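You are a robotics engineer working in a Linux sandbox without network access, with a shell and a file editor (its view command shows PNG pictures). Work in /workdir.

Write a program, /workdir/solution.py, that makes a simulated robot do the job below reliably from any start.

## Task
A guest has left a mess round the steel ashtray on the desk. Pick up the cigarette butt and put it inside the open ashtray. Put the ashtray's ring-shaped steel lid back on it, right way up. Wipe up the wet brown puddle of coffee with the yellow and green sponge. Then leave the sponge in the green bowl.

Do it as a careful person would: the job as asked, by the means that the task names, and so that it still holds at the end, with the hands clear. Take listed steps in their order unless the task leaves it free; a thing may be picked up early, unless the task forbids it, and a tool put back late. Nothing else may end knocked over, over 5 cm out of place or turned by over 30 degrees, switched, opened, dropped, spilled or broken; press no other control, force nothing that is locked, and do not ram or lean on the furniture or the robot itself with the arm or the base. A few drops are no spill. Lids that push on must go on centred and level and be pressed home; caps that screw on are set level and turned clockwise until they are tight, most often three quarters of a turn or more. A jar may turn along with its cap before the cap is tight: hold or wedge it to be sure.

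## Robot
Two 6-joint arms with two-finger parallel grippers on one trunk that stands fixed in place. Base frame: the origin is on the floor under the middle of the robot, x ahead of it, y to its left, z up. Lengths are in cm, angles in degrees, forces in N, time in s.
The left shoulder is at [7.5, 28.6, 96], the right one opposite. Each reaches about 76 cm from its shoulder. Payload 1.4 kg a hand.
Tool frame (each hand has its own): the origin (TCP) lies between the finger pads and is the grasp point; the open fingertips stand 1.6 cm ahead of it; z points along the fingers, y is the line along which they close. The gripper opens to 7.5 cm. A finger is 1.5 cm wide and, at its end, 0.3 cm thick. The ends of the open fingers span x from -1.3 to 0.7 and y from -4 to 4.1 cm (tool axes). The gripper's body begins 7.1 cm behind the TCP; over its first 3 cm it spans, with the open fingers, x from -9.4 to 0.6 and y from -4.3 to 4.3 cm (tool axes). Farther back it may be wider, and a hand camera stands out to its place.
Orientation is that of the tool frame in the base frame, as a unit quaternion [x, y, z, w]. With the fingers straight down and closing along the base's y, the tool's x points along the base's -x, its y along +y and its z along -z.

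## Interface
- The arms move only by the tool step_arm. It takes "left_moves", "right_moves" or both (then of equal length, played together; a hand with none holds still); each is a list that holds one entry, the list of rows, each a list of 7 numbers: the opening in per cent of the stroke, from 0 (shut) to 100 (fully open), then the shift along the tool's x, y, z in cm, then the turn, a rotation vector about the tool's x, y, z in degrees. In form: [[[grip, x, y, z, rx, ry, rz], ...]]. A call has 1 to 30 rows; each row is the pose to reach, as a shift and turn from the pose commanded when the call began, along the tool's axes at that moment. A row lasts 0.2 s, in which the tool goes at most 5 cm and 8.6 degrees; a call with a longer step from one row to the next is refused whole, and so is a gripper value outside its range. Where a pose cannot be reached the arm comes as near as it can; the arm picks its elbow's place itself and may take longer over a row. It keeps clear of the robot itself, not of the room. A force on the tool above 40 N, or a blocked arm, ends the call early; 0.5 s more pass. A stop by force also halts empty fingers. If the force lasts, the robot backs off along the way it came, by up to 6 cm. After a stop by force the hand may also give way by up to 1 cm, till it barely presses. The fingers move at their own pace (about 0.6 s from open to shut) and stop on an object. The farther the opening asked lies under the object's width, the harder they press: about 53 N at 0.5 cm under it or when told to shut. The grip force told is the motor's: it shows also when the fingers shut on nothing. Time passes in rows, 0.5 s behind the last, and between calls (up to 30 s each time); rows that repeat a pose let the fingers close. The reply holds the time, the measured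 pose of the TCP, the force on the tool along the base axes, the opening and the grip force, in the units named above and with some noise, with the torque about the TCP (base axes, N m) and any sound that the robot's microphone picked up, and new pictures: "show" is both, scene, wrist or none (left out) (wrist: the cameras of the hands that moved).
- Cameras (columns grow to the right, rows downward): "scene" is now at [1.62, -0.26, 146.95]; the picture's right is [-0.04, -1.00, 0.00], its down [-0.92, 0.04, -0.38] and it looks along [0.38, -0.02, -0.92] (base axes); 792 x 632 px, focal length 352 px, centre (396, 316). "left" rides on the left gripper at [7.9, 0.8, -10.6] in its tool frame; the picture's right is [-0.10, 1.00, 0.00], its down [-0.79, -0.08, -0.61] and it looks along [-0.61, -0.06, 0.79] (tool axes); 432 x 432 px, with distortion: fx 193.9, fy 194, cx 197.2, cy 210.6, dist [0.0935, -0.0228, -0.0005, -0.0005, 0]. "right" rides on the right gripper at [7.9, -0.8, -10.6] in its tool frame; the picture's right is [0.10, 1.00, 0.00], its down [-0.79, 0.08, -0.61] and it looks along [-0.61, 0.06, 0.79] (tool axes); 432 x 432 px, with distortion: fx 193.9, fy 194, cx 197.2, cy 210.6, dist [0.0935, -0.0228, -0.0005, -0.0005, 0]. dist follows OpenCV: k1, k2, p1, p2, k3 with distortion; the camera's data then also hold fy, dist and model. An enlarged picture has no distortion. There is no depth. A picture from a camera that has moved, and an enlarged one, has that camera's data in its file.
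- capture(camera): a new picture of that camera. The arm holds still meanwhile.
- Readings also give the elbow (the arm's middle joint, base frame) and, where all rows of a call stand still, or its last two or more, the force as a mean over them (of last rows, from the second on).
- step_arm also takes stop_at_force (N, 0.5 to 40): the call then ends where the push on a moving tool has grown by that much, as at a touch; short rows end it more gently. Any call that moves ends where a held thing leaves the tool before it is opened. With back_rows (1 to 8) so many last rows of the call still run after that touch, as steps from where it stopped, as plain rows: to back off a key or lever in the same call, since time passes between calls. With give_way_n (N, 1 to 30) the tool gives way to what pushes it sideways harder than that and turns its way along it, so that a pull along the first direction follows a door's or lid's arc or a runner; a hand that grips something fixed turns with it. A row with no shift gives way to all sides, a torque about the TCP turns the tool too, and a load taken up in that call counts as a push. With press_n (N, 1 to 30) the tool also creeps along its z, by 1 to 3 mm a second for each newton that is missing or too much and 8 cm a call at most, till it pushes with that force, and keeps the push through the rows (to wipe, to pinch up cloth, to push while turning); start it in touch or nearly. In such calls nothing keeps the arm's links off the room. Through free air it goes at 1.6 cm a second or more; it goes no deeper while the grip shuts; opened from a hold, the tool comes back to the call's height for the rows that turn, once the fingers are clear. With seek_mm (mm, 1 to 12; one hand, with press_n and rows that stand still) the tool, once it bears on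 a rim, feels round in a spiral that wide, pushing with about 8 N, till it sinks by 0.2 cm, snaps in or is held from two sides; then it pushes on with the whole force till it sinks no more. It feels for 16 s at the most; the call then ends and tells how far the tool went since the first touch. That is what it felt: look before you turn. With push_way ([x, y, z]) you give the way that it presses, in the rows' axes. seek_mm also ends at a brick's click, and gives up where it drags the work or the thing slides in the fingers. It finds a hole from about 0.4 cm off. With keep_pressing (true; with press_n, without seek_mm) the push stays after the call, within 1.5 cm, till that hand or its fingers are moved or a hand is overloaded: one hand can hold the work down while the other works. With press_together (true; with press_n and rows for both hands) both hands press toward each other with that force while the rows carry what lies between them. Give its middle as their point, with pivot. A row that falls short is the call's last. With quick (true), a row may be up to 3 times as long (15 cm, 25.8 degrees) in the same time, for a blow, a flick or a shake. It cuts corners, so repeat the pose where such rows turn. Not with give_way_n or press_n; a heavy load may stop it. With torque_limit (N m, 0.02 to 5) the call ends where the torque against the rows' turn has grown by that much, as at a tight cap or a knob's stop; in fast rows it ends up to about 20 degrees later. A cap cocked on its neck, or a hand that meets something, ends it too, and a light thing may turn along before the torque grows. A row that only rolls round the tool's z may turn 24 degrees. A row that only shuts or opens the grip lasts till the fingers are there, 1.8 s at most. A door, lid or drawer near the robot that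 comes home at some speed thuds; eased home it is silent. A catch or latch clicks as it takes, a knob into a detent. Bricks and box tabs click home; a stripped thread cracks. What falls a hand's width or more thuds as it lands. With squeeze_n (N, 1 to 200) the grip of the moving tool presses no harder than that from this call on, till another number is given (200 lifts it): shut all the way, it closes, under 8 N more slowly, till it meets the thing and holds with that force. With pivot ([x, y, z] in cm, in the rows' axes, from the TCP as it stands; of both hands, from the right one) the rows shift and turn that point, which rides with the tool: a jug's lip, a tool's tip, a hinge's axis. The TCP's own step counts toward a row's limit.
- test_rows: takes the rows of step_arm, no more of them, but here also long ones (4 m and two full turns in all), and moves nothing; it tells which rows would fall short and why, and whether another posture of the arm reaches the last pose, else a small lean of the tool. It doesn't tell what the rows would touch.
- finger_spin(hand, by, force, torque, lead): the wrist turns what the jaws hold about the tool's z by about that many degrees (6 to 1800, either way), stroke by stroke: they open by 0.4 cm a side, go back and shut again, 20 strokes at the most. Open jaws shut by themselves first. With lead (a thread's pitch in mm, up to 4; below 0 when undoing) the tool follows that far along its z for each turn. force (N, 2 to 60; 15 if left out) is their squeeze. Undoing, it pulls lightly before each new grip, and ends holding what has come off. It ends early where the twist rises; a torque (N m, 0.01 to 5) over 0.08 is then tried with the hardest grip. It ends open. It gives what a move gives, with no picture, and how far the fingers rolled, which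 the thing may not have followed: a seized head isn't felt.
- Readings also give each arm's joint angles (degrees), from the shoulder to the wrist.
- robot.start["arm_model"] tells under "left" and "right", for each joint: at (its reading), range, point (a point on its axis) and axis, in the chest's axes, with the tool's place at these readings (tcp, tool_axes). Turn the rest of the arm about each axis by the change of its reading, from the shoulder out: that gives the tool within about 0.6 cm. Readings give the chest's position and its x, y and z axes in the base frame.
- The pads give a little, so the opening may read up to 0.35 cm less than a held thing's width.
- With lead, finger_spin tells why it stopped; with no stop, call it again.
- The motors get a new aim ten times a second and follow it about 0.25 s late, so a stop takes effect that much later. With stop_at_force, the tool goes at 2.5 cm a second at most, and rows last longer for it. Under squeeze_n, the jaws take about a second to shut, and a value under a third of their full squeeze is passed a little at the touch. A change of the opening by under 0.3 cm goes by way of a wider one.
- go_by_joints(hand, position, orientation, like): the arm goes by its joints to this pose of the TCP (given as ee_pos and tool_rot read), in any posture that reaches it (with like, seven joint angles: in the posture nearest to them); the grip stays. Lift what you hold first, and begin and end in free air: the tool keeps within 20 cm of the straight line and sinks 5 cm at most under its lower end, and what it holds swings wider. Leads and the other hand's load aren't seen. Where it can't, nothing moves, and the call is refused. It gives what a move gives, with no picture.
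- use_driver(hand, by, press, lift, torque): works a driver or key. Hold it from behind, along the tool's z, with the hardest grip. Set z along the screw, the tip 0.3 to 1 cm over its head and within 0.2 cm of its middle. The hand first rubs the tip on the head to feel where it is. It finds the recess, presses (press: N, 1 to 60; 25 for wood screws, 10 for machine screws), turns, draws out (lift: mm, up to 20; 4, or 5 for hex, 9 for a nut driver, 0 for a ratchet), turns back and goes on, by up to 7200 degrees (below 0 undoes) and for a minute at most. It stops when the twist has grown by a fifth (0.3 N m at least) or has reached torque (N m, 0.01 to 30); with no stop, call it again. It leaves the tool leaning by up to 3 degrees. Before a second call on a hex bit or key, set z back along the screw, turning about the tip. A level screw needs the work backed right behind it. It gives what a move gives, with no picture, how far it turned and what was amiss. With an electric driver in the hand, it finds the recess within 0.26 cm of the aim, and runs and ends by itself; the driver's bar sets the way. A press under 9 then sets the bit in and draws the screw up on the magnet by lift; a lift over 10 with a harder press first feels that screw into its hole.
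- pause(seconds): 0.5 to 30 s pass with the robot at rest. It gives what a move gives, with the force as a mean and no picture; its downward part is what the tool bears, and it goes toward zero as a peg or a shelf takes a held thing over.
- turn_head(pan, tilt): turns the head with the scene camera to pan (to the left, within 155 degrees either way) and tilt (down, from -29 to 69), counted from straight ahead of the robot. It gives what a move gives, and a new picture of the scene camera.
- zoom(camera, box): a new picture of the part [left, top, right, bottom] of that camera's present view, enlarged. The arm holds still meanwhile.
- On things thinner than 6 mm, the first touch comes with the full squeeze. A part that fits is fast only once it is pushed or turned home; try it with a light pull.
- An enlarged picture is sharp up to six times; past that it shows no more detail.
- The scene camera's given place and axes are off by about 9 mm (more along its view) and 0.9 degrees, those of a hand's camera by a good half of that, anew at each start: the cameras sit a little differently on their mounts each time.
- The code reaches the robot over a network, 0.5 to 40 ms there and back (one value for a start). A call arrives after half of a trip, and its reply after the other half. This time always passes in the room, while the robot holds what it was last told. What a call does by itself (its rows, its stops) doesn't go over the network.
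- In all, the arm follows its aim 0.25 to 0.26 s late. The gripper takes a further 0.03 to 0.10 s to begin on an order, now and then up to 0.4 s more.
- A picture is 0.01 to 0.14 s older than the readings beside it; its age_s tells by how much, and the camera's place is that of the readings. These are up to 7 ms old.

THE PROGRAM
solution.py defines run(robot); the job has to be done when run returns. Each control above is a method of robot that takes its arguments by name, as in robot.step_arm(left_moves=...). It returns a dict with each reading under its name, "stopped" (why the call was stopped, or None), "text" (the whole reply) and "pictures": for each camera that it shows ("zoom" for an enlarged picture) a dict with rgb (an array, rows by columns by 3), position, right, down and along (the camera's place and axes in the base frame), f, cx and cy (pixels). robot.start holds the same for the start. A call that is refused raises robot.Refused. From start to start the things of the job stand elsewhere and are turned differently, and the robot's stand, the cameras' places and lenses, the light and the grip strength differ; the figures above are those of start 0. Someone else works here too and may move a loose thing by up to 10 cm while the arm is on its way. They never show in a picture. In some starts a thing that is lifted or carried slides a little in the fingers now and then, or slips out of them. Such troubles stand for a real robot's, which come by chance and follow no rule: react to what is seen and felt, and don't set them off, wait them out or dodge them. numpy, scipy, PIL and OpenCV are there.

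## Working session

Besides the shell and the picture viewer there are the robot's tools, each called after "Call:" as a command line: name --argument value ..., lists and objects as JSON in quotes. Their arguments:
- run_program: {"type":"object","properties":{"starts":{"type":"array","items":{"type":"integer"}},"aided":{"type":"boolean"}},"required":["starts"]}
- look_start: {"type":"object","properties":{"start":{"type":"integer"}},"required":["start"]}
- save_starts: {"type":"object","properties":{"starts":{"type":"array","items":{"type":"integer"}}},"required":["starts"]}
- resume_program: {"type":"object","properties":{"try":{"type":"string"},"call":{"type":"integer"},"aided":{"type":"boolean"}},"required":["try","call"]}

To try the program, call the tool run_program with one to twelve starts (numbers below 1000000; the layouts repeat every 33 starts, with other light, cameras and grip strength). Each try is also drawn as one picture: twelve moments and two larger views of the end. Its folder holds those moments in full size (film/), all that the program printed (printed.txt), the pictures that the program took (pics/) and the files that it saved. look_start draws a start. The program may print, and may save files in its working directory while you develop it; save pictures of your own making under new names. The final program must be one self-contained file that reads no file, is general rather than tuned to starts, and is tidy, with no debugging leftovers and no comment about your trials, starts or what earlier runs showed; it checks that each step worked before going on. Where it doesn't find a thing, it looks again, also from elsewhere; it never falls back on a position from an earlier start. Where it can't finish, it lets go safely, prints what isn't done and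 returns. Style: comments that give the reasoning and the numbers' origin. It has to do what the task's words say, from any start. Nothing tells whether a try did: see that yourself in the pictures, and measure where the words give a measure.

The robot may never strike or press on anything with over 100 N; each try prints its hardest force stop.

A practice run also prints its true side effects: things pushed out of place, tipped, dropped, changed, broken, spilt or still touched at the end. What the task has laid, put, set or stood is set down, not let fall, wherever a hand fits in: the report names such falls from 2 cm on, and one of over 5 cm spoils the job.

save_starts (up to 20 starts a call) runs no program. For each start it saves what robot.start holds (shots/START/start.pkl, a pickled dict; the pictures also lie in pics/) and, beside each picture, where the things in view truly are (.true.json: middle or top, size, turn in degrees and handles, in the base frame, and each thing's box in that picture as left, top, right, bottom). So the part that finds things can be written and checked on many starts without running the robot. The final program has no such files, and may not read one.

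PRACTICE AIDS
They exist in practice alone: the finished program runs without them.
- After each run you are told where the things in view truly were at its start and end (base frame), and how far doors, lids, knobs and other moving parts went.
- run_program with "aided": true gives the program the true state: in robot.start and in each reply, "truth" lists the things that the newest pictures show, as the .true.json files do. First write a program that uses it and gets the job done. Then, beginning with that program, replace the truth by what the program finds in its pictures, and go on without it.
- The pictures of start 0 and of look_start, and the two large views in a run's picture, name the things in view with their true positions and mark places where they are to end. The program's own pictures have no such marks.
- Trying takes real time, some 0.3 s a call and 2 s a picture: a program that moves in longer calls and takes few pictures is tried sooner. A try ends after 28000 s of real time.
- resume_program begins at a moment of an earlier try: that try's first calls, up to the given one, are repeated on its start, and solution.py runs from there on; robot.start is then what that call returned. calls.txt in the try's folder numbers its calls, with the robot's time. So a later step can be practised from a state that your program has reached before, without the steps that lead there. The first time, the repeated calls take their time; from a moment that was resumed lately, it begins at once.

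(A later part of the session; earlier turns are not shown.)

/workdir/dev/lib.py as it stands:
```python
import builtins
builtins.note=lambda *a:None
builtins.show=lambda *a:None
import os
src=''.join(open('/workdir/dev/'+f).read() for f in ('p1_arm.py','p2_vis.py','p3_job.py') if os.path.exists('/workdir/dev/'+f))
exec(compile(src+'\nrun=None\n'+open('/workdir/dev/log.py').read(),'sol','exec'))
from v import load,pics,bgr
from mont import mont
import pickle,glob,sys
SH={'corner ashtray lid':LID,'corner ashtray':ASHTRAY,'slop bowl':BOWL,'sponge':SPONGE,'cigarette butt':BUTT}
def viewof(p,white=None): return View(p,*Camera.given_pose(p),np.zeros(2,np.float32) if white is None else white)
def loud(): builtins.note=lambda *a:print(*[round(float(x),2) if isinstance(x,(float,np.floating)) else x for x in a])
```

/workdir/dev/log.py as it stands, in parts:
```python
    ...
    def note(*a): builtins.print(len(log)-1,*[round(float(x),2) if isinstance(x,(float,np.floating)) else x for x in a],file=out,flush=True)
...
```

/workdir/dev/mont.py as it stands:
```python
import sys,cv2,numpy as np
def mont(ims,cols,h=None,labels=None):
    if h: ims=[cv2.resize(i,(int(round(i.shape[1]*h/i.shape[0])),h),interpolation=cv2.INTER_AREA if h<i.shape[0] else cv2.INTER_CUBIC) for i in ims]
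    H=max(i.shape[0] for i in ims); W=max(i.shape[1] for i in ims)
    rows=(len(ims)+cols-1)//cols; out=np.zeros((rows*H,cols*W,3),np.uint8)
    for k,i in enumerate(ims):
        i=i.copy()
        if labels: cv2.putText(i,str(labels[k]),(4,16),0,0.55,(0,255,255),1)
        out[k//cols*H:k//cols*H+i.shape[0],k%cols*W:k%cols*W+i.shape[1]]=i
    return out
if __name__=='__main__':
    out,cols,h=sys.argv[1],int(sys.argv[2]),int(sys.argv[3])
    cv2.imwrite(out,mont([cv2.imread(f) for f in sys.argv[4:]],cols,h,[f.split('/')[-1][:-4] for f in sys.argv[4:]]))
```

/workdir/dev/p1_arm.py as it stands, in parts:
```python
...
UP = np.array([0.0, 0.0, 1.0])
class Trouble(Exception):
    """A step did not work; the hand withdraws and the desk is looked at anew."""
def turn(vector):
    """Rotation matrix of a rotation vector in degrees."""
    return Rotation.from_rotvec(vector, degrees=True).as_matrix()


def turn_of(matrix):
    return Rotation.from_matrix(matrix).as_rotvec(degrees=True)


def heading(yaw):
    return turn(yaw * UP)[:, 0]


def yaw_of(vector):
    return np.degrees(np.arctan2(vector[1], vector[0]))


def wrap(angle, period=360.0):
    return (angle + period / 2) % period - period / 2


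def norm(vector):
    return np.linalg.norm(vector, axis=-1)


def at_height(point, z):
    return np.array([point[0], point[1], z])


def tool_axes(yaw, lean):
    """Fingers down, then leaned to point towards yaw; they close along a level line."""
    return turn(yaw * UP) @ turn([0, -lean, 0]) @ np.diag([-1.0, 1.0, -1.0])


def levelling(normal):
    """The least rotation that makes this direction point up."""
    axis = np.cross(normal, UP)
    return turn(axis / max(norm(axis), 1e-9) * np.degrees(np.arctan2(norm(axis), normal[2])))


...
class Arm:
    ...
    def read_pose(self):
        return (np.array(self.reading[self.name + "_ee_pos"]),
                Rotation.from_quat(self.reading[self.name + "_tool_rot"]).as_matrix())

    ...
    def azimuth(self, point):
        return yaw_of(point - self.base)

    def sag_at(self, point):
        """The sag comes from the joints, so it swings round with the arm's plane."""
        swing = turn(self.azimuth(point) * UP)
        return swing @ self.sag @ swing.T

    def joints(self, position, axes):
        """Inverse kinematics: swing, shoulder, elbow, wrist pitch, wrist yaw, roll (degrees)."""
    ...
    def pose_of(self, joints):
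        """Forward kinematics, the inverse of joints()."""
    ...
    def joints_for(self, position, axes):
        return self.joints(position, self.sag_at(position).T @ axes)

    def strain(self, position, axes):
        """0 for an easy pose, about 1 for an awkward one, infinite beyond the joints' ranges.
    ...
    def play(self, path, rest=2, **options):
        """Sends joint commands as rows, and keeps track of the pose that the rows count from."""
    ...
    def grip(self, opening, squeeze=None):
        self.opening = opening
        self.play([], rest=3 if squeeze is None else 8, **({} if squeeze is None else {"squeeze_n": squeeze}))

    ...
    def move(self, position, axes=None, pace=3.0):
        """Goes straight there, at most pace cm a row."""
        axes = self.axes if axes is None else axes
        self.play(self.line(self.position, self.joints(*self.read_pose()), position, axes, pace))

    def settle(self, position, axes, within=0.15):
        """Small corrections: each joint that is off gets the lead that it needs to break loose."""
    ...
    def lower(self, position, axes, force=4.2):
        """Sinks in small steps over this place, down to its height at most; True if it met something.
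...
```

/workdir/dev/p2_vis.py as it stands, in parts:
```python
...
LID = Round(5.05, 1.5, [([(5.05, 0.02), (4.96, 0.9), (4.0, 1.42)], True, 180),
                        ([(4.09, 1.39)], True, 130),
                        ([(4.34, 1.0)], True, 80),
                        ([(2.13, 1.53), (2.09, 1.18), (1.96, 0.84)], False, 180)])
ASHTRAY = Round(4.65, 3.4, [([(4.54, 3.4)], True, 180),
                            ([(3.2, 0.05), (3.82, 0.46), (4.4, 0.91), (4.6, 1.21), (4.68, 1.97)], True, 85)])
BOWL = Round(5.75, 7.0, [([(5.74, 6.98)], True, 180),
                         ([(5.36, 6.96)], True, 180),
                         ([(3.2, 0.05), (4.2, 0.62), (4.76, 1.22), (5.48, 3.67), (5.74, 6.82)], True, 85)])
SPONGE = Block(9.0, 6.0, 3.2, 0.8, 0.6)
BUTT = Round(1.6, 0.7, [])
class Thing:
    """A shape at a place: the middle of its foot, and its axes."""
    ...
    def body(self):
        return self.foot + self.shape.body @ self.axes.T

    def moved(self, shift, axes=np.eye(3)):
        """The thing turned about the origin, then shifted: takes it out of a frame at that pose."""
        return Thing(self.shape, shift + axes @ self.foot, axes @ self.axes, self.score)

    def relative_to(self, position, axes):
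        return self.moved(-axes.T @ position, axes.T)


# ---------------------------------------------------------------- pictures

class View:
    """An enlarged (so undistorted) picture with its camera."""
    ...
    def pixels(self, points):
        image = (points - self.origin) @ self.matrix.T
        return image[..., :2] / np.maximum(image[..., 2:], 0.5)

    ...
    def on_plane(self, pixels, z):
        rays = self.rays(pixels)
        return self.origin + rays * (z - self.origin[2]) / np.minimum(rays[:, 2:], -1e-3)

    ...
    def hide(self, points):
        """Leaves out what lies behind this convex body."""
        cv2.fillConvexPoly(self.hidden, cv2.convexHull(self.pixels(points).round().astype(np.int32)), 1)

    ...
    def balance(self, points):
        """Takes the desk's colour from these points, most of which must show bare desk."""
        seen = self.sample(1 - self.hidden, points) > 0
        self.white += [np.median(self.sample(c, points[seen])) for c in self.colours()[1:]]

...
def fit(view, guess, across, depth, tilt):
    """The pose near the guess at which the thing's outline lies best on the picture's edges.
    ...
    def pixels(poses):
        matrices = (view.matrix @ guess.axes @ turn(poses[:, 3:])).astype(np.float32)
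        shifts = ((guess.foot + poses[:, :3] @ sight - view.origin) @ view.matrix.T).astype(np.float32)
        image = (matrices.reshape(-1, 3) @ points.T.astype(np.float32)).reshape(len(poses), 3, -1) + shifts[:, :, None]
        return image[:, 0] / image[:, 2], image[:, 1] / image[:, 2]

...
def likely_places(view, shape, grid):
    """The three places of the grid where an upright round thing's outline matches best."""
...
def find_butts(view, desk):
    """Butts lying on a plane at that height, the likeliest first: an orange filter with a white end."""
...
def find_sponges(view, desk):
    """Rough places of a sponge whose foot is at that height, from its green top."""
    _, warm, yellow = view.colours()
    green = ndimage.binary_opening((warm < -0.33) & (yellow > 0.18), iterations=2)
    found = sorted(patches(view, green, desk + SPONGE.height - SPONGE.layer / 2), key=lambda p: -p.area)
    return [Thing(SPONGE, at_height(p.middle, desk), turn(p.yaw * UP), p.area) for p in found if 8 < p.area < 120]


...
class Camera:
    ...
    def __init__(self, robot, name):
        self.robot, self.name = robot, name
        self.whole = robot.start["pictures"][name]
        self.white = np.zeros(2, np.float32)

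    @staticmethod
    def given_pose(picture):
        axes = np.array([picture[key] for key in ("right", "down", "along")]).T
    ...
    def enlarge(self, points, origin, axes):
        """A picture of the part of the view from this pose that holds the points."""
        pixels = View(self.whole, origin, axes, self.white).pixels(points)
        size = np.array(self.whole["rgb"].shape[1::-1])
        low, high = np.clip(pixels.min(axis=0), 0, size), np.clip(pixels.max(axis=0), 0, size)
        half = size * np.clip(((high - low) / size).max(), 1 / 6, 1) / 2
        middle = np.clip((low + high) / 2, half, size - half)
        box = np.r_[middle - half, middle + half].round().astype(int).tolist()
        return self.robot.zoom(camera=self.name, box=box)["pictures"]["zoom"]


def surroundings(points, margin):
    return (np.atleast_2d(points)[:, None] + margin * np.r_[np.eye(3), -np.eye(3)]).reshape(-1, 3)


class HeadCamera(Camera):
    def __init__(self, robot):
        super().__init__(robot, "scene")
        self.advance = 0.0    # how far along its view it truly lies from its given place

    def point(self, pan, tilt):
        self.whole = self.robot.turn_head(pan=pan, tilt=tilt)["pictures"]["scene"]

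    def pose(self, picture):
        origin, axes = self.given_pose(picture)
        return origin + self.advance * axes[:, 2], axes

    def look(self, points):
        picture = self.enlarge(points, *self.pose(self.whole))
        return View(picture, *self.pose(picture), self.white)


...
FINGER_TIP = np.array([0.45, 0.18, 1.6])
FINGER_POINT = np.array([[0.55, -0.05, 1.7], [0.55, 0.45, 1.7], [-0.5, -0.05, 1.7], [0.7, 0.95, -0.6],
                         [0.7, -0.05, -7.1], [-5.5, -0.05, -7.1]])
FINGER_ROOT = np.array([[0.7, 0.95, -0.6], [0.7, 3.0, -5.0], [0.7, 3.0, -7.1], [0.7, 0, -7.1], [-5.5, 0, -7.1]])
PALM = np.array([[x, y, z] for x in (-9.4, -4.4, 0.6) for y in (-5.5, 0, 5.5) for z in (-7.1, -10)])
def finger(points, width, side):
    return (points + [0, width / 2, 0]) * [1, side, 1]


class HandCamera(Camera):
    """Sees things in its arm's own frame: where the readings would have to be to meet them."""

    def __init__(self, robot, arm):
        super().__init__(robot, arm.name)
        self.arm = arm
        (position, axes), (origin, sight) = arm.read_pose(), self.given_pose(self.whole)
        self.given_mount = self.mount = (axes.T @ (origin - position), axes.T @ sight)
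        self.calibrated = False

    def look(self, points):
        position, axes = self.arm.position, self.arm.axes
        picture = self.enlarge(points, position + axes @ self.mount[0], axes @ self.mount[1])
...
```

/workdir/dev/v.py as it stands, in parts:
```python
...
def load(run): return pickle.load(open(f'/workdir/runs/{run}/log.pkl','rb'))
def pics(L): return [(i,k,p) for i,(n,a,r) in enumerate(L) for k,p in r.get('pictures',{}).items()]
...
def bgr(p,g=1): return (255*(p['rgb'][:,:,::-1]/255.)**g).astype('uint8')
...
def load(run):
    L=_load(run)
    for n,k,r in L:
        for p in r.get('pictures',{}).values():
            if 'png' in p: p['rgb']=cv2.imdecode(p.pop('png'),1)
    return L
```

View /workdir/start0/pics/000_scene.png

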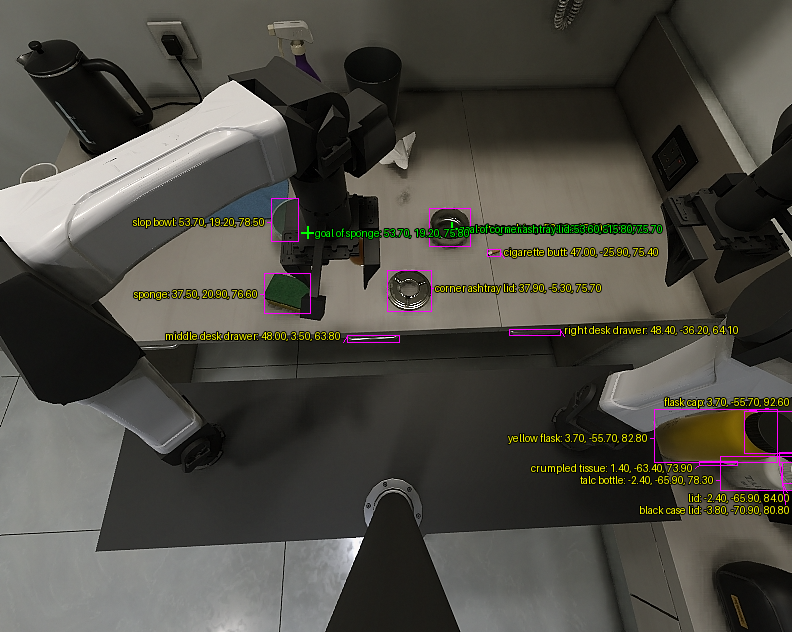

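```bash
cd /workdir/dev; cat v.py e3.py e4.py base.py; ls ../runs/005_start4 ../runs/005_start4/pics | head -60; cat ../shots/0/pics/*scene.true.json | head -80
```

```text
import numpy as np, cv2, pickle, json, glob
from scipy import ndimage as ndi
from scipy.spatial.transform import Rotation as Rot
np.set_printoptions(precision=2,suppress=True,linewidth=170)
def load(run): return pickle.load(open(f'/workdir/runs/{run}/log.pkl','rb'))
def pics(L): return [(i,k,p) for i,(n,a,r) in enumerate(L) for k,p in r.get('pictures',{}).items()]
def proj(p,P):
    d=np.asarray(P)-p['position']; z=d@p['along']
    return np.stack([p['cx']+p['f']*(d@p['right'])/z,p['cy']+p['f']*(d@p['down'])/z],-1)
def bgr(p,g=1): return (255*(p['rgb'][:,:,::-1]/255.)**g).astype('uint8')
_load=load
def load(run):
    L=_load(run)
    for n,k,r in L:
        for p in r.get('pictures',{}).values():
            if 'png' in p: p['rgb']=cv2.imdecode(p.pop('png'),1)
    return L
def run(robot):
    b=B(robot)
    try:
        park(b,'left'); park(b,'right')
        r=b.call('turn_head',pan=-15,tilt=55); sc=r['pictures']['scene']
        T=b.truth; h='right'
        p=np.array([45,-15,110.]); a=az(h,p)
        b.go(h,[40,-18,100],ori(a,50))
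        for roll,g in ((0,100),(0,0),(0,40),(-75,40),(-75,0)):
            R=ori(a,120)@Rz(roll); r=go2(b,h,p,R,grip=g); print(r['text'][-500:] if 'reach' in r['text'] else '')
            b.zoom_at('scene',sc,p-R[:,2]*6,11); b.zoom_at('scene',sc,p,5)
        b.go(h,[40,-18,100],ori(a,50),grip=100)
        # side look at lid
        c=np.array(T['corner ashtray lid']['centre']); a=az(h,c)
        R=ori(a,45); u=np.array([np.cos(np.radians(a)),np.sin(np.radians(a)),0])
        go2(b,h,c-u*9+[0,0,10],R,show='scene')
        go2(b,h,c-u*9+[0,0,5],R,show='scene'); c=np.array(T['corner ashtray lid']['centre'])
        r=go2(b,h,c-u*8+[0,0,2.5],R,show='both'); b.zoom_at(h,r['pictures'][h],c,6.5)
        # small steps
        for d in ([0.1,0,0],[0.1,0,0],[0.1,0,0],[0.1,0,0],[-0.1,0,0],[-0.1,0,0],[-0.1,0,0],[-0.1,0,0],[0,0.1,0],[0,0.1,0],[0,0.1,0],[0,-0.1,0],[0,-0.1,0],[0,-0.1,0],[0,0,0.1],[0,0,0.1],[0,0,0.1],[0,0,-0.1],[0,0,-0.1],[0,0,-0.1],[0,0,0],[0,0,0]):
            p0=b.pose(h)[0]; r=b.rel(h,d,hold=2); print(d,np.round(b.pose(h)[0]-p0,2),r[h+'_force'])
        for lean in (35,0):
          for F in (3,6,10):
            go2(b,h,[38,-25,80],ori(10,lean),grip=30)
            r=b.rel(h,[0,0,-5],step=0.2,stop_at_force=F); print('touch',lean,F,r[h+'_ee_pos'],r[h+'_force'],r['stopped'],r['t'])
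            r=b.rel(h,[0,0,0],hold=3); print('   after',r[h+'_ee_pos'],r[h+'_force'])
        print(r['text'])
        b.rel(h,[0,0,5])
    finally: b.save()
def run(robot):
    a=Arm(robot,'right'); rng=np.random.default_rng(0); a.opening=2.5
    a.move(np.array([36,-32,90.]),tool_axes(0,10))
    for x,y,yaw,lean in ((42,-38,0,0),(44,-38,-70,0),(42,-38,-10,35),(55,-38,-10,35),(66,-38,-8,40)):
        p=np.array([x,y,80.]); R=tool_axes(yaw,lean)
        a.move(p+[0,0,4],R); e1=a.position-p-[0,0,4]; a.move(p,R); note('move',x,yaw,lean,e1,a.position-p,a.joints(p,R))
        for k in range(4):
            t=p+rng.normal(size=3)*(.3 if k else 0); E=[norm(a.position-t)]
            for i in range(4): a.nudge(t,R); E.append(norm(a.position-t))
            note('  settle',np.array(E))
        a.settle(p,R)
        for z in np.arange(78.5,74,-.25):
            a.nudge(at_height(p,z),R); note('   d',z,a.position-at_height(p,0),a.command[0][2]-a.position[2],a.force)
            if a.force[2]>7: break
        a.move(p+[0,0,4],R)
import numpy as np, cv2, pickle, time
from scipy.spatial.transform import Rotation as Rot
DOWN = np.diag([-1.0, 1.0, -1.0])
def Rz(d): return Rot.from_euler('z', d, degrees=True).as_matrix()
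class B:
    def __init__(s, robot):
        s.r=robot; s.last=robot.start; s.log=[('start',{},robot.start)]; s.grip={h:min(100,robot.start[h+'_width']/7.5*100) for h in ('left','right')}; s.truth={}
        s.note(robot.start)
    def note(s,rep):
        t=rep.get('truth')
        if t:
            if isinstance(t,dict):
                t=t.get('things') or [x for v in t.values() for x in (v['things'] if isinstance(v,dict) else v)]
            for x in t: s.truth[x['name']]=x
    def call(s,name,**k):
        rep=getattr(s.r,name)(**k); s.log.append((name,k,rep)); s.note(rep)
        if 'left_ee_pos' in rep or 'right_ee_pos' in rep: s.last={**s.last,**rep}
        return rep
    def pose(s,h): return np.array(s.last[h+'_ee_pos']), Rot.from_quat(s.last[h+'_tool_rot']).as_matrix()
    def rel(s,h,dp,dR=np.eye(3),grip=None,step=3.0,hold=0,**k):
        p0,R0=s.pose(h)
        if grip is not None: s.grip[h]=grip
        d=R0.T@np.array(dp,float); rv=np.degrees(Rot.from_matrix(dR).as_rotvec())
        n=int(max(1,np.ceil(np.linalg.norm(d)/step),np.ceil(np.linalg.norm(rv)/7)))
        n=min(n,30-hold)
        rows=[[s.grip[h],*(d*i/n),*(rv*i/n)] for i in range(1,n+1)]
        rows+=[rows[-1]]*hold
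        return s.call('step_arm',**{h+'_moves':[[list(map(float,r)) for r in rows]]},**k)
    def go(s,h,p,R=None,**k):
        p0,R0=s.pose(h)
        rep=s.rel(h,np.array(p)-p0,np.eye(3) if R is None else R0.T@R,**k)
        p1,R1=s.pose(h)
        print(len(s.log)-1,'go',h,np.round(p,2),'err',np.round(p1-p,2),'rot',None if R is None else np.round(np.degrees(Rot.from_matrix(R1@R.T).as_rotvec()),1),rep[h+'_force'],rep[h+'_width'],rep['stopped'])
        return rep
    def zoom_at(s,cam,pic,P,rad):
        d=np.array(P)-pic['position']; z=d@pic['along']
        u=pic['cx']+pic['f']*(d@pic['right'])/z; v=pic['cy']+pic['f']*(d@pic['down'])/z; r=pic['f']*rad/z
        H,W=pic['rgb'].shape[:2]
        return s.call('zoom',camera=cam,box=[int(max(0,u-r)),int(max(0,v-r)),int(min(W,u+r)),int(min(H,v+r))])
    def save(s): pickle.dump(s.log,open('log.pkl','wb'))
def Ry(d): return Rot.from_euler('y', d, degrees=True).as_matrix()
BASE={'left':np.array([6.,30.]),'right':np.array([6.,-30.])}
def az(h,p): d=np.array(p)[:2]-BASE[h]; return np.degrees(np.arctan2(d[1],d[0]))
def ori(yaw,lean): return Rz(yaw)@Ry(-lean)@DOWN
def go2(b,h,p,R,**k):
    b.go(h,p,R,hold=2,**{a:v for a,v in k.items() if a=='grip'}); return b.go(h,p,R,hold=2,**k)
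def park(b,h):
    s=1 if h=='left' else -1
    a=35 if h=='left' else -20
    p=np.r_[BASE[h]+18*np.array([np.cos(np.radians(a)),np.sin(np.radians(a))]),98]
    return b.go(h,p,ori(a,0),hold=1)
../runs/005_start4:
calls.txt
film
film.png
log.pkl
notes.txt
pics
printed.txt
solution.py

../runs/005_start4/pics:
000_left.json
000_left.png
000_right.json
000_right.png
000_scene.json
000_scene.png
{"time_s": 0.0, "things": [{"name": "cigarette butt", "centre": [47.0, -25.9, 75.4], "size": [3.2, 0.9, 0.7], "yaw": 108.0, "tilt": 0, "foot_top_z": [75.0, 75.7], "box": [487, 249, 500, 256]}, {"name": "corner ashtray", "centre": [53.6, -15.8, 76.7], "size": [9.3, 9.3, 3.4], "yaw": 149.0, "tilt": 0, "foot_top_z": [75.0, 78.4], "box": [429, 208, 470, 246]}, {"name": "corner ashtray lid", "centre": [37.9, -5.3, 75.7], "size": [10.1, 10.1, 1.5], "yaw": 171.0, "tilt": 0, "foot_top_z": [75.0, 76.5], "box": [387, 270, 431, 311]}, {"name": "sponge", "centre": [37.5, 20.9, 76.6], "corners": [[38.8, 15.7, 75.3], [41.9, 24.1, 76.7], [36.2, 26.1, 75.3], [33.2, 17.7, 75.3]], "top_z": 78.2, "box": [264, 273, 310, 313]}, {"name": "slop bowl", "centre": [53.7, 19.2, 78.5], "size": [11.6, 11.3, 7.0], "yaw": 179.0, "tilt": 0, "foot_top_z": [75.0, 82.0], "box": [271, 198, 298, 241]}, {"name": "flask cap", "centre": [3.7, -55.7, 92.6], "size": [5.6, 5.6, 2.2], "yaw": -180.0, "tilt": 0, "foot_top_z": [91.5, 93.7], "box": [744, 411, 792, 453]}, {"name": "yellow flask", "centre": [3.7, -55.7, 82.8], "size": [7.6, 7.6, 21.2], "yaw": -180.0, "tilt": 0, "foot_top_z": [72.2, 93.4], "box": [654, 409, 777, 462]}, {"name": "lid", "centre": [-2.4, -65.9, 84.0], "size": [3.4, 3.4, 1.6], "yaw": -130.0, "tilt": 0, "foot_top_z": [83.2, 84.8], "box": [782, 462, 792, 483]}, {"name": "crumpled tissue", "centre": [1.4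, -63.4, 73.9], "corners": [[1.2, -67.6, 74.5], [4.9, -65.7, 75.7], [3.9, -59.4, 73.8], [-0.6, -59.7, 74.2]], "top_z": 77.2, "own_corners": [[-0.3, -59.6, 76.3], [3.9, -59.4, 73.8], [4.9, -65.7, 75.7], [1.1, -66.8, 77.2]], "lies_open": 0.55, "box": [699, 461, 737, 465]}, {"name": "talc bottle", "centre": [-2.4, -65.9, 78.3], "size": [5.4, 5.4, 12.3], "yaw": -130.0, "tilt": 0, "foot_top_z": [72.2, 84.5], "box": [720, 456, 792, 490]}, {"name": "black case lid", "centre": [-3.8, -70.9, 80.8], "moves": "turns", "axis": [1.0, 0.0, 0.0], "pivot": [-3.8, -72.8, 79.2], "now": -0.0, "shut_open": [0.0, 120.0], "box": [779, 452, 792, 462]}, {"name": "middle desk drawer", "centre": [48.0, 3.5, 63.8], "handles": [[30.1, 3.5, 65.4]], "moves": "slides", "axis": [-1.0, 0.0, 0.0], "now": 0.0, "shut_open": [0.0, 29.0], "box": [347, 335, 399, 342]}, {"name": "right desk drawer", "centre": [48.4, -36.2, 64.1], "handles": [[30.1, -36.2, 65.4]], "moves": "slides", "axis": [-1.0, 0.0, 0.0], "now": 0.0, "shut_open": [0.0, 29.0], "box": [509, 329, 560, 335]}]}
```

```bash
cd /workdir/dev; cat > lay.py <<'E'
import json,glob,numpy as np
def layout(s):
    T={}
    for f in sorted(glob.glob(f'/workdir/shots/{s}/pics/*.true.json')):
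        for t in json.load(open(f))['things']: T[t['name']]=t
    return T
if __name__=='__main__':
  for s in range(20):
    T=layout(s); o=[]
    for n in ('cigarette butt','corner ashtray','corner ashtray lid','sponge','slop bowl'):
        t=T.get(n)
        if not t: o.append('   --   '); continue
        y=t.get('yaw')
        if n=='sponge':
            c=np.array(t['corners']); d=c[1]-c[0]; e=c[2]-c[1]
            if np.hypot(*d[:2])<np.hypot(*e[:2]): d=e
            y=(np.degrees(np.arctan2(d[1],d[0]))+90)%180-90
        o.append('%s(%.0f,%.0f%s)'%(n.split()[-1],*t['centre'][:2],' y%.0f'%y if n in('sponge','cigarette butt') else ''))
    print(s,*o)
E
python3 lay.py
python3 - <<'E'
import sys; sys.path.insert(0,'/workdir/dev')
from lib import *
ims=[]
for s in (1,3,4,7):
    L=load(f'004_start{s}'); Z=[p for i,k,p in pics(L) if k=='zoom']; ims.append(bgr(Z[0],.8))
cv2.imwrite('/workdir/dev/a.png',mont(ims,2,420))
E
```

```text
0 butt(47,-26 y108) ashtray(54,-16) lid(38,-5) sponge(38,21 y70) bowl(54,19)
1 butt(36,-20 y-174) ashtray(48,-20) lid(35,-6) sponge(34,13 y35) bowl(61,19)
2 butt(47,-13 y76) ashtray(53,-24) lid(34,-6) sponge(33,12 y-65) bowl(54,18)
3 butt(49,-22 y-25) ashtray(66,-21) lid(42,-13) sponge(39,15 y-10) bowl(52,14)
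4 butt(50,-6 y47) ashtray(60,-0) lid(37,8) sponge(40,34 y-25) bowl(58,24)
5 butt(50,-18 y62) ashtray(60,-12) lid(41,-4) sponge(40,24 y12) bowl(70,13)
6 butt(42,-31 y-57) ashtray(52,-20) lid(35,-6) sponge(36,9 y30) bowl(43,31)
7 butt(37,-21 y44) ashtray(58,-12) lid(42,-2) sponge(40,29 y74) bowl(68,32)
8 butt(47,-26 y38) ashtray(58,-17) lid(41,-10) sponge(40,17 y-55) bowl(58,24)
9 butt(41,-28 y-125) ashtray(63,-12) lid(44,5) sponge(42,27 y71) bowl(68,28)
10 butt(53,-21 y-20) ashtray(55,-12) lid(34,1) sponge(50,17 y-84) bowl(66,22)
11 butt(41,-18 y-110) ashtray(53,-12) lid(40,11) sponge(42,33 y86) bowl(67,28)
12 butt(39,-37 y6) ashtray(59,-16) lid(40,-7) sponge(37,20 y36) bowl(55,25)
13 butt(49,-24 y30) ashtray(60,-6) lid(35,-2) sponge(42,27 y-72) bowl(57,31)
14 butt(45,-19 y-91) ashtray(58,-11) lid(41,-6) sponge(40,19 y6) bowl(61,24)
15 butt(33,-37 y178) ashtray(52,-12) lid(36,1) sponge(36,12 y4) bowl(60,17)
16 butt(39,-25 y88) ashtray(54,-15) lid(39,-8) sponge(44,29 y3) bowl(63,18)
17 butt(43,-28 y43) ashtray(49,-18) lid(38,2) sponge(40,23 y-63) bowl(68,21)
18 butt(42,-31 y-38) ashtray(55,-19) lid(39,-16) sponge(38,17 y-48) bowl(63,18)
19 butt(34,-17 y-28) ashtray(56,-10) lid(36,-4) sponge(39,20 y58) bowl(63,25)
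```

View /workdir/dev/a.png

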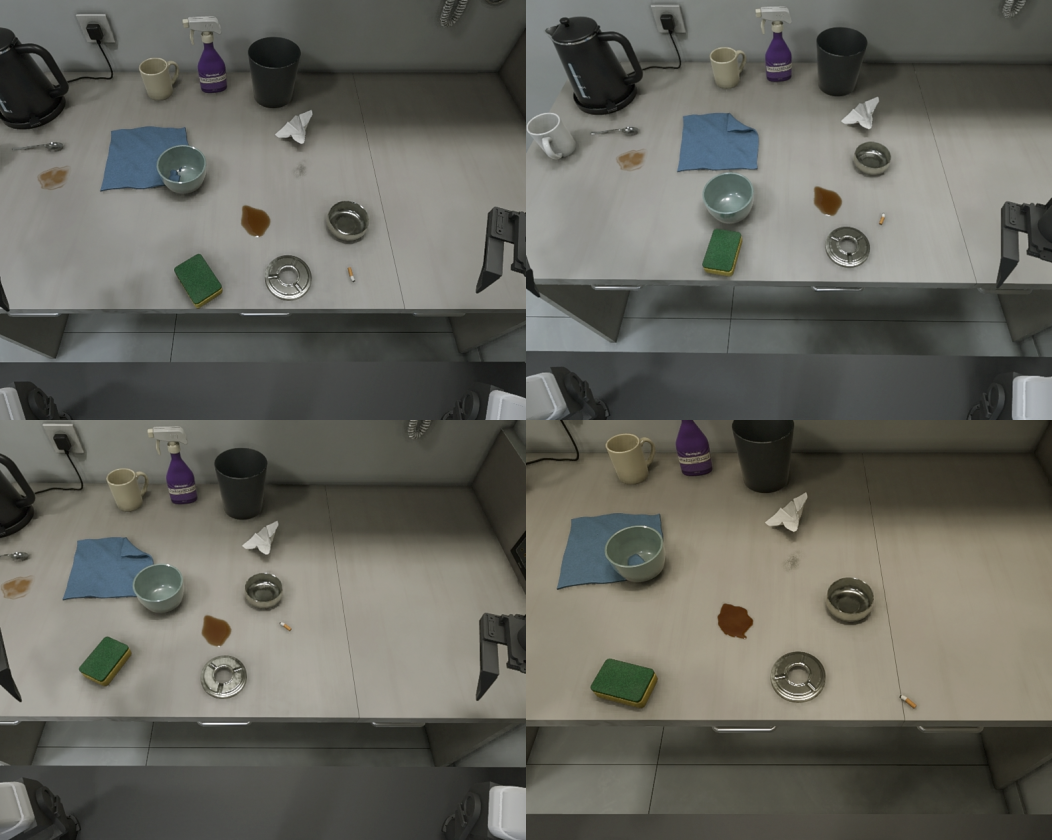

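```bash
cd /workdir/dev; python3 - <<'E'
s=open('p2_vis.py').read()
s=s.replace('''        self.white = np.zeros(2, np.float32)

    @staticmethod''','''        self.white = np.zeros(2, np.float32)
        self.shift = np.zeros(3)    # where it sees a thing, less where the head's camera does

    @staticmethod''')
s=s.replace('''        return self.robot.zoom(camera=self.name, box=box)["pictures"]["zoom"]
''','''        return self.robot.zoom(camera=self.name, box=box)["pictures"]["zoom"]

    def measure(self, guess, across, depth, tilt, behind=()):
        """The thing near the guess, from a close-up; None if it is not there."""
        view = self.look(surroundings(guess.body, 0.5 + 2 * across))
        for thing in behind:
            view.hide(thing.body)
        if guess.shape is BUTT:
            near = [b for b in find_butts(view, guess.foot[2]) if apart(b, guess) < 1 + 3 * across]
            return near[0] if near else None
        found = fit(view, guess, across, depth, tilt)
        return found if found.score > self.least_score else None
''')
s=s.replace('''class HeadCamera(Camera):
''','''class HeadCamera(Camera):
    least_score = 0.5

''')
s=s.replace('''would have to be to meet them."""

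''','''would have to be to meet them."""
    least_score = 0.33

''')
s=s.replace('''        return self.moved(-axes.T @ position, axes.T)
''','''        return self.moved(-axes.T @ position, axes.T)


def apart(thing, other):
    return norm((thing.foot - other.foot)[:2])
''')
open('p2_vis.py','w').write(s)
E
cat > p3_hand.py <<'E'


# ---------------------------------------------------------------- a hand at work

DESK = 75.0    # a standard desk's height; each hand corrects it for itself by sight and touch
CAMERA_BODY = np.array([[8.7 + x, y, -11.6 + z] for x in (-4, -1.4, 1.4) for y in (-2.2, 2.2) for z in (-1.4, 1.4)])
TIPS = FINGER_TIP * [1, 0, 1]    # midway between the fingers' lowest corners


class Hand(Arm):
    """An arm with its camera and what it holds. Things that it is given are in the head camera's frame."""

    def __init__(self, robot, name):
        super().__init__(robot, name)
        self.camera = HandCamera(robot, self)
        self.load = None        # the held thing, in the tool's frame
        self.taken_at = None    # the pose at which it was gripped
        self.parked = False

    @property
    def held(self):
        return self.load.moved(self.position, self.axes)

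    @property
    def tips(self):
        return self.position + self.axes @ TIPS

    def parts(self, opening):
        """Points on the hand's outside, in the tool's frame."""
        steps = np.linspace(0, 1, 6)[:, None, None]
        plate = (FINGER_TIP + steps * (np.r_[FINGER_POINT, FINGER_ROOT] - FINGER_TIP)).reshape(-1, 3)
        return np.vstack([finger(plate, opening, -1), finger(plate, opening, 1), PALM, CAMERA_BODY])

    def cost(self, position, axes, opening, things):
        """How awkward a pose is for the arm, and how near it brings the hand to the things."""
        points = position + self.parts(opening) @ axes.T
        gaps = [np.maximum(norm((points - t.foot)[:, :2]) - t.shape.radius,
                           points[:, 2] - t.foot[2] - t.shape.height).min() for t in things]
        gaps.append((position + CAMERA_BODY @ axes.T)[:, 2].min() - DESK)
        return self.strain(position, axes) + sum(max(0, 2 - gap) ** 2 for gap in gaps)

    def travel(self, position, axes, things, pace=3.0):
        """Goes there just high enough for the hand and its load to clear the things on the way."""
        self.parked = False
        start, here, there = self.position, self.joints(*self.read_pose()), self.joints_for(position, axes)
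        parts = np.vstack([self.parts(max(self.width, self.opening))] + ([self.load.body] if self.load else []))
        height = -np.inf
        for s in np.linspace(0, 1, 20):
            place = at_height(start + s * (position - start), 0)
            points = place + parts @ (self.sag_at(place) @ self.pose_of(here + s * (there - here))[1]).T - self.camera.shift
            floor = np.full(len(points), DESK)
            for thing in things:
                over = norm((points - thing.foot)[:, :2]) < thing.shape.radius + 1.5
                floor[over] = np.maximum(floor[over], thing.body[:, 2].max())
            height = max(height, (floor + 1.8 - points[:, 2]).max())
        if start[2] < height:
            self.move(at_height(start, height), pace=1.5)
        self.move(at_height(position, max(height, position[2])), axes, pace)
        if position[2] < height:
            self.move(position, axes, pace=1.5)

    def park(self):
        """Beside the trunk, where the arm hides nothing on the desk from the head."""
        if not self.parked:
            yaw = 35 if self.side > 0 else -20
            if self.position[2] < DESK + 13:
                self.move(at_height(self.position, DESK + 14), pace=2)
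            self.move(at_height(self.base + 18 * heading(yaw), DESK + 23), tool_axes(yaw, 0), pace=4)
            self.parked = True

    def calibrate(self, things):
        """Holds the fingers over bare desk to find the camera's place."""
        spots = [np.array([x, self.side * y, DESK]) for x in (46, 54) for y in (42, 34, 26, 18, 10)]
        spots.sort(key=lambda spot: -min([14] + [norm(spot - t.foot) - t.shape.radius for t in things]))
        for spot in spots[:5]:
            if self.camera.calibrated:
                return
            yaw = self.azimuth(spot)
            self.travel(spot - 10 * heading(yaw) + 13 * UP, tool_axes(yaw, 10), things)
            self.camera.calibrate(DESK)
        if not self.camera.calibrated:
            raise Trouble(f"the {self.name} camera does not see its fingertips")

    def sight(self, thing, unsure):
        """Measures a thing that stands on the desk, and learns from it how far the arm's frame is off."""
        guess = thing.moved(self.camera.shift)
        found = self.camera.measure(guess, unsure, unsure, 1 + 1.5 * unsure, [self.held] if self.load else [])
        if found is None:
            raise Trouble("a thing is no longer where it was seen")
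        if thing.shape is LID:
            fix = levelling(thing.axes[:, 2]).T @ levelling(found.axes[:, 2])
            swing = turn(self.azimuth(self.position) * UP)
            self.sag = swing.T @ fix @ swing @ self.sag
            found = found.moved(self.position - fix @ self.position, fix)
        self.camera.shift = found.foot - thing.foot
        note('sight', found.foot, 'shift', self.camera.shift, 'sag', turn_of(self.sag))
        return found

    def take(self, thing, squeeze, least, most):
        """Shuts the fingers on the thing, which must then hold them so far apart."""
        self.grip(0, squeeze)
        note('take', self.width, self.position, self.force)
        if not least < self.width < most:
            self.grip(most + 1)
            raise Trouble("the fingers did not get hold")
        self.load, self.taken_at = thing.relative_to(self.position, self.axes), (self.position, self.axes)

    def release(self, room):
        self.load = None
        self.grip(self.width + room)
        self.play([], rest=3)

    def check_load(self, unsure):
        """Measures how the held thing sits in the fingers now."""
        found = self.camera.measure(self.held, unsure, unsure, 10 * unsure)
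        if found is None:
            raise Trouble("the held thing has shifted")
        self.load = found.relative_to(self.position, self.axes)
        note('load', self.load.foot, self.load.axes[:, 2], self.width)

    def carrying(self, foot, yaw):
        """The pose that holds the load level with its foot here, the hand heading this way."""
        axes = levelling(self.held.axes[:, 2]) @ self.axes
        axes = turn((yaw + 90 - yaw_of(axes[:, 1])) * UP) @ axes
        return foot - axes @ self.load.foot, axes
E
cat > p4_job.py <<'E'


# ---------------------------------------------------------------- the job

# The part of the desk that the arms reach, in steps of about a pixel of the head's picture.
GRID = np.mgrid[27:80:0.35, -50:48:0.35, DESK:DESK + 1].transpose(1, 2, 3, 0)[:, :, 0]
SEAT = 2.55    # the seated lid's foot over the ashtray's: its skirt reaches 0.85 cm below the rim


class Job:
    def __init__(self, robot):
        self.robot, self.head = robot, HeadCamera(robot)
        self.hands = [Hand(robot, name) for name in ("left", "right")]
        self.things = {}

    def others(self, *shapes):
        return [t for shape, t in self.things.items() if shape not in shapes]

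    def survey(self):
        for hand in self.hands:
            hand.park()
        self.head.point(0, 55)
        self.things = {}
        wide = self.head.look(GRID.reshape(-1, 3))
        wide.balance(GRID[40:110:4, 40:-40:4].reshape(-1, 3))
        for shape in (BOWL, LID, ASHTRAY, SPONGE, BUTT):
            guesses = (find_butts(wide, DESK) if shape is BUTT else find_sponges(wide, DESK) if shape is SPONGE
                       else likely_places(wide, shape, GRID))
            for guess in guesses[:3]:
                if shape in (LID, ASHTRAY) and any(apart(guess, t) < 4 for t in self.things.values()):
                    continue
                found = self.head.measure(guess, 0.5, 2, 2)
                if found:
                    self.things[shape] = found
                    break
        if not self.head.advance:
            rounds = [t for t in self.others(SPONGE, BUTT)]
            along = self.head.pose(self.head.whole)[1][:, 2]
            self.head.advance = (DESK - np.median([t.foot[2] for t in rounds])) / along[2]
            note('advance', self.head.advance)
            return self.survey()
        for t in self.things.values():
            t.foot = wide.on_plane([wide.pixels(t.foot)], DESK)[0]
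            t.axes = levelling(t.axes[:, 2]) @ t.axes

    def best_over(self, hand, tips, opening, things):
        """The cost and axes of the easiest pose with the fingertips here."""
        options = [(tool_axes(hand.azimuth(tips) + aside, lean), (aside / 60) ** 2 + (lean / 60) ** 2)
                   for aside in (-30, -15, 0, 15, 30) for lean in range(0, 50, 5)]
        return min(((hand.cost(tips - axes @ TIPS, axes, opening, things) + dislike, axes) for axes, dislike in options),
                   key=lambda option: option[0])

    def pick_butt(self):
        butt, ashtray, opening = self.things[BUTT], self.things[ASHTRAY], 3.2
        options = []
        for hand in self.hands:
            later = self.best_over(hand, ashtray.foot + UP, 1, self.others(BUTT, ASHTRAY))[0]
            for askew in (-24, -12, 0, 12, 24):
                for yaw in (butt.yaw + askew, butt.yaw + askew + 180):
                    for lean in range(0, 45, 5):
                        axes = tool_axes(yaw, lean)
                        cost = hand.cost(butt.foot - axes @ TIPS, axes, opening, self.others(BUTT))
                        dislike = (askew / 25) ** 2 + (lean / 30) ** 2 + (wrap(yaw - hand.azimuth(butt.foot)) / 200) ** 2
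                        options.append((cost + later + dislike, hand, axes))
        cost, hand, axes = min(options, key=lambda option: option[0])
        note('plan butt', cost, hand.name, hand.joints_for(butt.foot - axes @ TIPS, axes))
        if cost == np.inf:
            raise Trouble("the butt is out of reach")
        hand.calibrate(self.others())
        hand.opening = opening
        hand.travel(butt.foot + hand.camera.shift + 6 * UP - axes @ TIPS, axes, self.others())
        seen = hand.sight(butt, 1.5)
        hand.move(seen.foot + 2.2 * UP - axes @ TIPS, axes, pace=1)
        seen = hand.sight(butt, 1.0)
        for _ in range(4):
            position = seen.foot - axes @ TIPS
            hand.settle(at_height(position, hand.position[2]), axes, 0.3)
            if not hand.lower(position - 2.5 * UP, axes):
                raise Trouble("the fingers did not meet the desk")
            hand.camera.shift[2] = hand.tips[2] - butt.foot[2]
            seen = hand.sight(butt, 1.0)
            off = seen.foot - hand.tips
            note('butt off', off, off @ axes[:, 1], wrap(seen.yaw - yaw_of(axes[:, 1]) - 90, 180))
            if abs(wrap(seen.yaw - yaw_of(axes[:, 1]), 180)) < 50:
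                raise Trouble("the butt has been turned")
            if norm(off) < 0.7:
                hand.take(seen, 14, 0.3, 1.6)
                return hand
            hand.move(hand.position + 1.2 * UP, axes, pace=0.6)
            hand.move(seen.foot + 1.2 * UP - axes @ TIPS, axes, pace=0.6)
        raise Trouble("the fingers did not get round the butt")

    def drop_butt(self, hand):
        ashtray = self.things[ASHTRAY]
        axes = self.best_over(hand, ashtray.foot + UP, 1, self.others(BUTT, ASHTRAY))[1]
        hand.travel(ashtray.foot + hand.camera.shift + 6 * UP - axes @ TIPS, axes, self.others(BUTT))
        seen = hand.sight(ashtray, 1.2)
        hand.move(seen.foot + 5 * UP - axes @ TIPS, axes, pace=1)
        seen = hand.sight(ashtray, 0.4)
        position = seen.foot - axes @ hand.load.foot
        position[2] = seen.foot[2] + 0.5 - (hand.load.body @ axes.T)[:, 2].min()
        hand.move(position + UP, axes, pace=0.8)
        hand.lower(position, axes)
        hand.release(1.5)
        hand.move(position + 6 * UP, axes, pace=1.5)
        hand.sight(ashtray, 0.4)

    def pick_lid(self):
        lid, ashtray, opening = self.things[LID], self.things[ASHTRAY], 5.8
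        options = []
        for hand in self.hands:
            for side in (-1, 1):
                grasp = TIPS + [0, 3.5 * side, 0]
                for lean in range(10, 45, 3):
                    total, yaws = (lean / 60) ** 2 + 0.3 * (side == hand.side), []
                    for foot, things in ((lid.foot, self.others(LID)), (ashtray.foot + SEAT * UP, self.others(LID, ASHTRAY, BUTT))):
                        choices = []
                        for aside in range(-90, 91, 10):
                            axes = tool_axes(hand.azimuth(foot) - 4 * side + aside, lean)
                            choices.append((hand.cost(foot - axes @ grasp, axes, opening, things) + (aside / 60) ** 2, yaw_of(axes[:, 1]) - 90))
                        total += min(choices)[0]
                        yaws.append(min(choices)[1])
                    options.append((total, hand, grasp, lean, yaws))
        cost, hand, grasp, lean, yaws = min(options, key=lambda option: option[0])
        axes = tool_axes(yaws[0], lean)
        note('plan lid', cost, hand.name, grasp, lean, yaws)
        if cost == np.inf:
            raise Trouble("the lid or the ashtray is out of reach")
        hand.calibrate(self.others())
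        hand.opening = opening
        hand.travel(lid.foot + hand.camera.shift + 6 * UP - axes @ grasp, axes, self.others())
        seen = hand.sight(lid, 1.2)
        hand.move(seen.foot + 2.5 * UP - axes @ grasp, axes, pace=1)
        seen = hand.sight(lid, 0.4)
        position = seen.foot - axes @ grasp
        hand.settle(position + 2.3 * UP, axes, 0.3)
        hand.move(position + 0.8 * UP, axes, pace=0.6)
        hand.lower(position + 0.25 * UP, axes)
        seen = hand.sight(lid, 0.3)
        off = seen.foot - hand.position - hand.axes @ grasp
        note('lid off', off)
        if norm(off[:2]) > 0.9 or off[2] < -0.55:
            raise Trouble("the fingers did not get round the lid's ring")
        hand.take(seen, 28, 2.5, 3.9)
        hand.check_load(0.4)
        hand.move(hand.position + 2.5 * UP, pace=0.8)
        hand.check_load(0.4)
        return hand, yaws[1]

    def seat_lid(self, hand, yaw):
        ashtray = self.things[ASHTRAY]
        hand.travel(*hand.carrying(ashtray.foot + hand.camera.shift + (ASHTRAY.height + 4) * UP, yaw), self.others(LID), pace=2)
        for gap, unsure in ((3, 1.2), (1, 0.3), (0.5, 0.2)):
            hand.check_load(0.3)
            seen = hand.sight(ashtray, unsure)
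            self.head.look(surroundings(ashtray.body, 4))
            position, axes = hand.carrying(seen.foot + (ASHTRAY.height + gap) * UP, yaw)
            hand.move(position, axes, pace=0.6)
            hand.settle(position, axes)
            note('settled', hand.position - position, turn_of(hand.axes @ axes.T))
        hand.lower(position - 2.5 * UP, axes)
        hand.check_load(0.3)
        seen = hand.sight(ashtray, 0.2)
        note('seat', hand.held.foot - seen.foot)
        self.head.look(surroundings(ashtray.body, 4))
        lid = hand.held
        hand.release(2.0)
        hand.move(hand.position + 4 * UP, axes, pace=1)
        lid = hand.camera.measure(lid, 0.3, 0.3, 3)
        if lid:
            hand.camera.measure(seen, 0.3, 0.3, 2, [lid])
        hand.park()
        lid = self.head.measure(Thing(LID, ashtray.foot + SEAT * UP), 0.5, 1, 3)
        if lid:
            self.head.measure(ashtray, 0.3, 0.3, 1, [lid])


def run(robot):
    job = Job(robot)
    try:
        job.survey()
        job.drop_butt(job.pick_butt())
    except Trouble as trouble:
        print(trouble)
    try:
        job.survey()
        job.seat_lid(*job.pick_lid())
    except Trouble as trouble:
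        print(trouble)
E
sed -i "s/('p1_arm.py','p2_vis.py','p3_job.py')/('p1_arm.py','p2_vis.py','p3_hand.py','p4_job.py')/" lib.py
cat > build.sh <<'E'
cd /workdir/dev; cat p1_arm.py p2_vis.py p3_hand.py p4_job.py $1 log.py > ../solution.py; python3 -m py_compile ../solution.py
E
sh build.sh; python3 - <<'E'
import sys; sys.path.insert(0,'/workdir/dev')
from lib import *
L=load('005_start4')
print(L[3][2].keys()); print(L[3][2]['text'])
E
```

```text
dict_keys(['stopped', 'text', 't', 'left_ee_pos', 'left_tool_rot', 'left_force', 'left_mean force', 'left_ft_torque', 'left_width', 'left_finger_force', 'left_joint angles', 'left_elbow', 'right_ee_pos', 'right_tool_rot', 'right_force', 'right_mean force', 'right_ft_torque', 'right_width', 'right_finger_force', 'right_joint angles', 'right_elbow', "right joints allow a turn about the tool's z of", 'chest position', 'chest axes', 'head pan, tilt', 'truth', 'pictures'])
t: 5.8
left_ee_pos: [30.71, 25.2, 101.22]
left_tool_rot: [0.0, 1.0, 0.002, 0.009]
left_force: [-0.4, 1.2, 0.2]
left_mean force: [-0.05, 0.11, 0.17]
left_ft_torque: [0.01, 0.0, -0.01]
left_width: 7.51
left_finger_force: 0.1
left_joint angles: [9.5, 4.5, 0.0, 92.4, 82.2, 90.3, 9.5]
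left_elbow: [10.22, 29.37, 121.98]
right_ee_pos: [41.95, -37.91, 80.02]
right_tool_rot: [0.001, 1.0, 0.0, 0.002]
right_force: [-1.0, 0.2, 1.1]
right_mean force: [-0.58, 0.53, 1.96]
right_ft_torque: [0.02, 0.07, -0.02]
right_width: 2.53
right_finger_force: 0.1
right_joint angles: [-11.1, 40.0, 0.0, 92.6, 47.2, 90.0, -11.1]
right_elbow: [24.5, -33.52, 116.17]
right joints allow a turn about the tool's z of: [130.0, -110.0]
chest position: [-0.01, -0.01, 96.0]
chest axes: [[1.0, 0.0, 0.0], [0.0, 1.0, 0.0], [0.0, 0.0, 1.0]]
head pan, tilt: [12.0, 49.3]
```

Call:
run_program --starts '[1,7]' --aided true

```text
start 1: the program ran to its end; ended at 86 s after 76 calls; force stops 0; side effects: sponge was laid on the spill, not wiped over it; picture: runs/006_start1/film.png
truly, at the start (base frame, cm): cigarette butt middle [35.5, -19.9, 75.4], turned -174.0 degrees; corner ashtray middle [48.1, -20.4, 76.7], turned 90.0 degrees; corner ashtray lid middle [35.0, -6.3, 75.7], turned -25.0 degrees; sponge middle [33.8, 12.6, 76.6]; slop bowl middle [60.9, 18.7, 78.7], turned -25.0 degrees; middle desk drawer middle [48.0, -1.5, 63.8], slid to 0.0 (shut 0.0, open 29.0)
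truly, at the end (base frame, cm): cigarette butt middle [47.1, -20.8, 75.8], turned -169.0 degrees; corner ashtray middle [48.0, -20.3, 76.7], turned 90.0 degrees; corner ashtray lid middle [34.7, -6.7, 75.7], turned -21.0 degrees; sponge middle [33.8, 12.6, 76.6]; slop bowl middle [60.9, 18.7, 78.7], turned -25.0 degrees; middle desk drawer middle [48.0, -1.5, 63.8], slid to 0.0 (shut 0.0, open 29.0); right desk drawer middle [48.4, -41.2, 64.1], slid to 0.0 (shut 0.0, open 29.0); used napkin middle [77.7, -10.6, 77.0], its own corners [[70.5, -11.0, 78.7], [77.1, -4.3, 75.3], [85.0, -10.5, 75.1], [79.2, -13.9, 82.4]], 58% lying open
truly, parts that move: middle desk drawer slides from 0 (shut) to 290 (open) mm: 0 at the start, 0 to 0 on the way, 0 at the end; right desk drawer slides from 0 (shut) to 290 (open) mm: 0 at the start, 0 to 0 on the way, 0 at the end
stopped in row 5 (right hand): the held thing left the tool; the commanded pose is now the measured one

start 7: the program ran to its end; ended at 130 s after 118 calls; force stops 0; side effects: sponge was laid on the spill, not wiped over it; picture: runs/006_start7/film.png
truly, at the start (base frame, cm): cigarette butt middle [36.6, -20.9, 75.4], turned 44.0 degrees; corner ashtray middle [57.9, -12.2, 76.7], turned -115.0 degrees; corner ashtray lid middle [41.5, -1.7, 75.7], turned 101.0 degrees; sponge middle [39.5, 29.0, 76.6]; slop bowl middle [67.5, 31.5, 78.9], turned -106.0 degrees
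truly, at the end (base frame, cm): cigarette butt middle [59.5, -11.8, 75.8], turned 14.0 degrees; corner ashtray middle [58.1, -12.1, 76.7], turned -115.0 degrees; corner ashtray lid middle [58.0, -12.7, 78.8], turned 80.0 degrees; sponge middle [39.5, 29.0, 76.6]; slop bowl middle [67.5, 31.5, 78.9], turned -106.0 degrees; flask cap middle [8.7, -50.7, 92.6], turned 180.0 degrees; yellow flask middle [8.7, -50.7, 82.8], turned 180.0 degrees
truly, parts that move: right desk drawer slides from 0 (shut) to 290 (open) mm: 0 at the start, 0 to 0 on the way, 0 at the end; socket switch turns from -7 (shut) to 7 (open) degrees: -7 at the start, -7 to -7 on the way, -7 at the end; middle desk drawer slides from 0 (shut) to 290 (open) mm: 0 at the start, 0 to 0 on the way, 0 at the end
```

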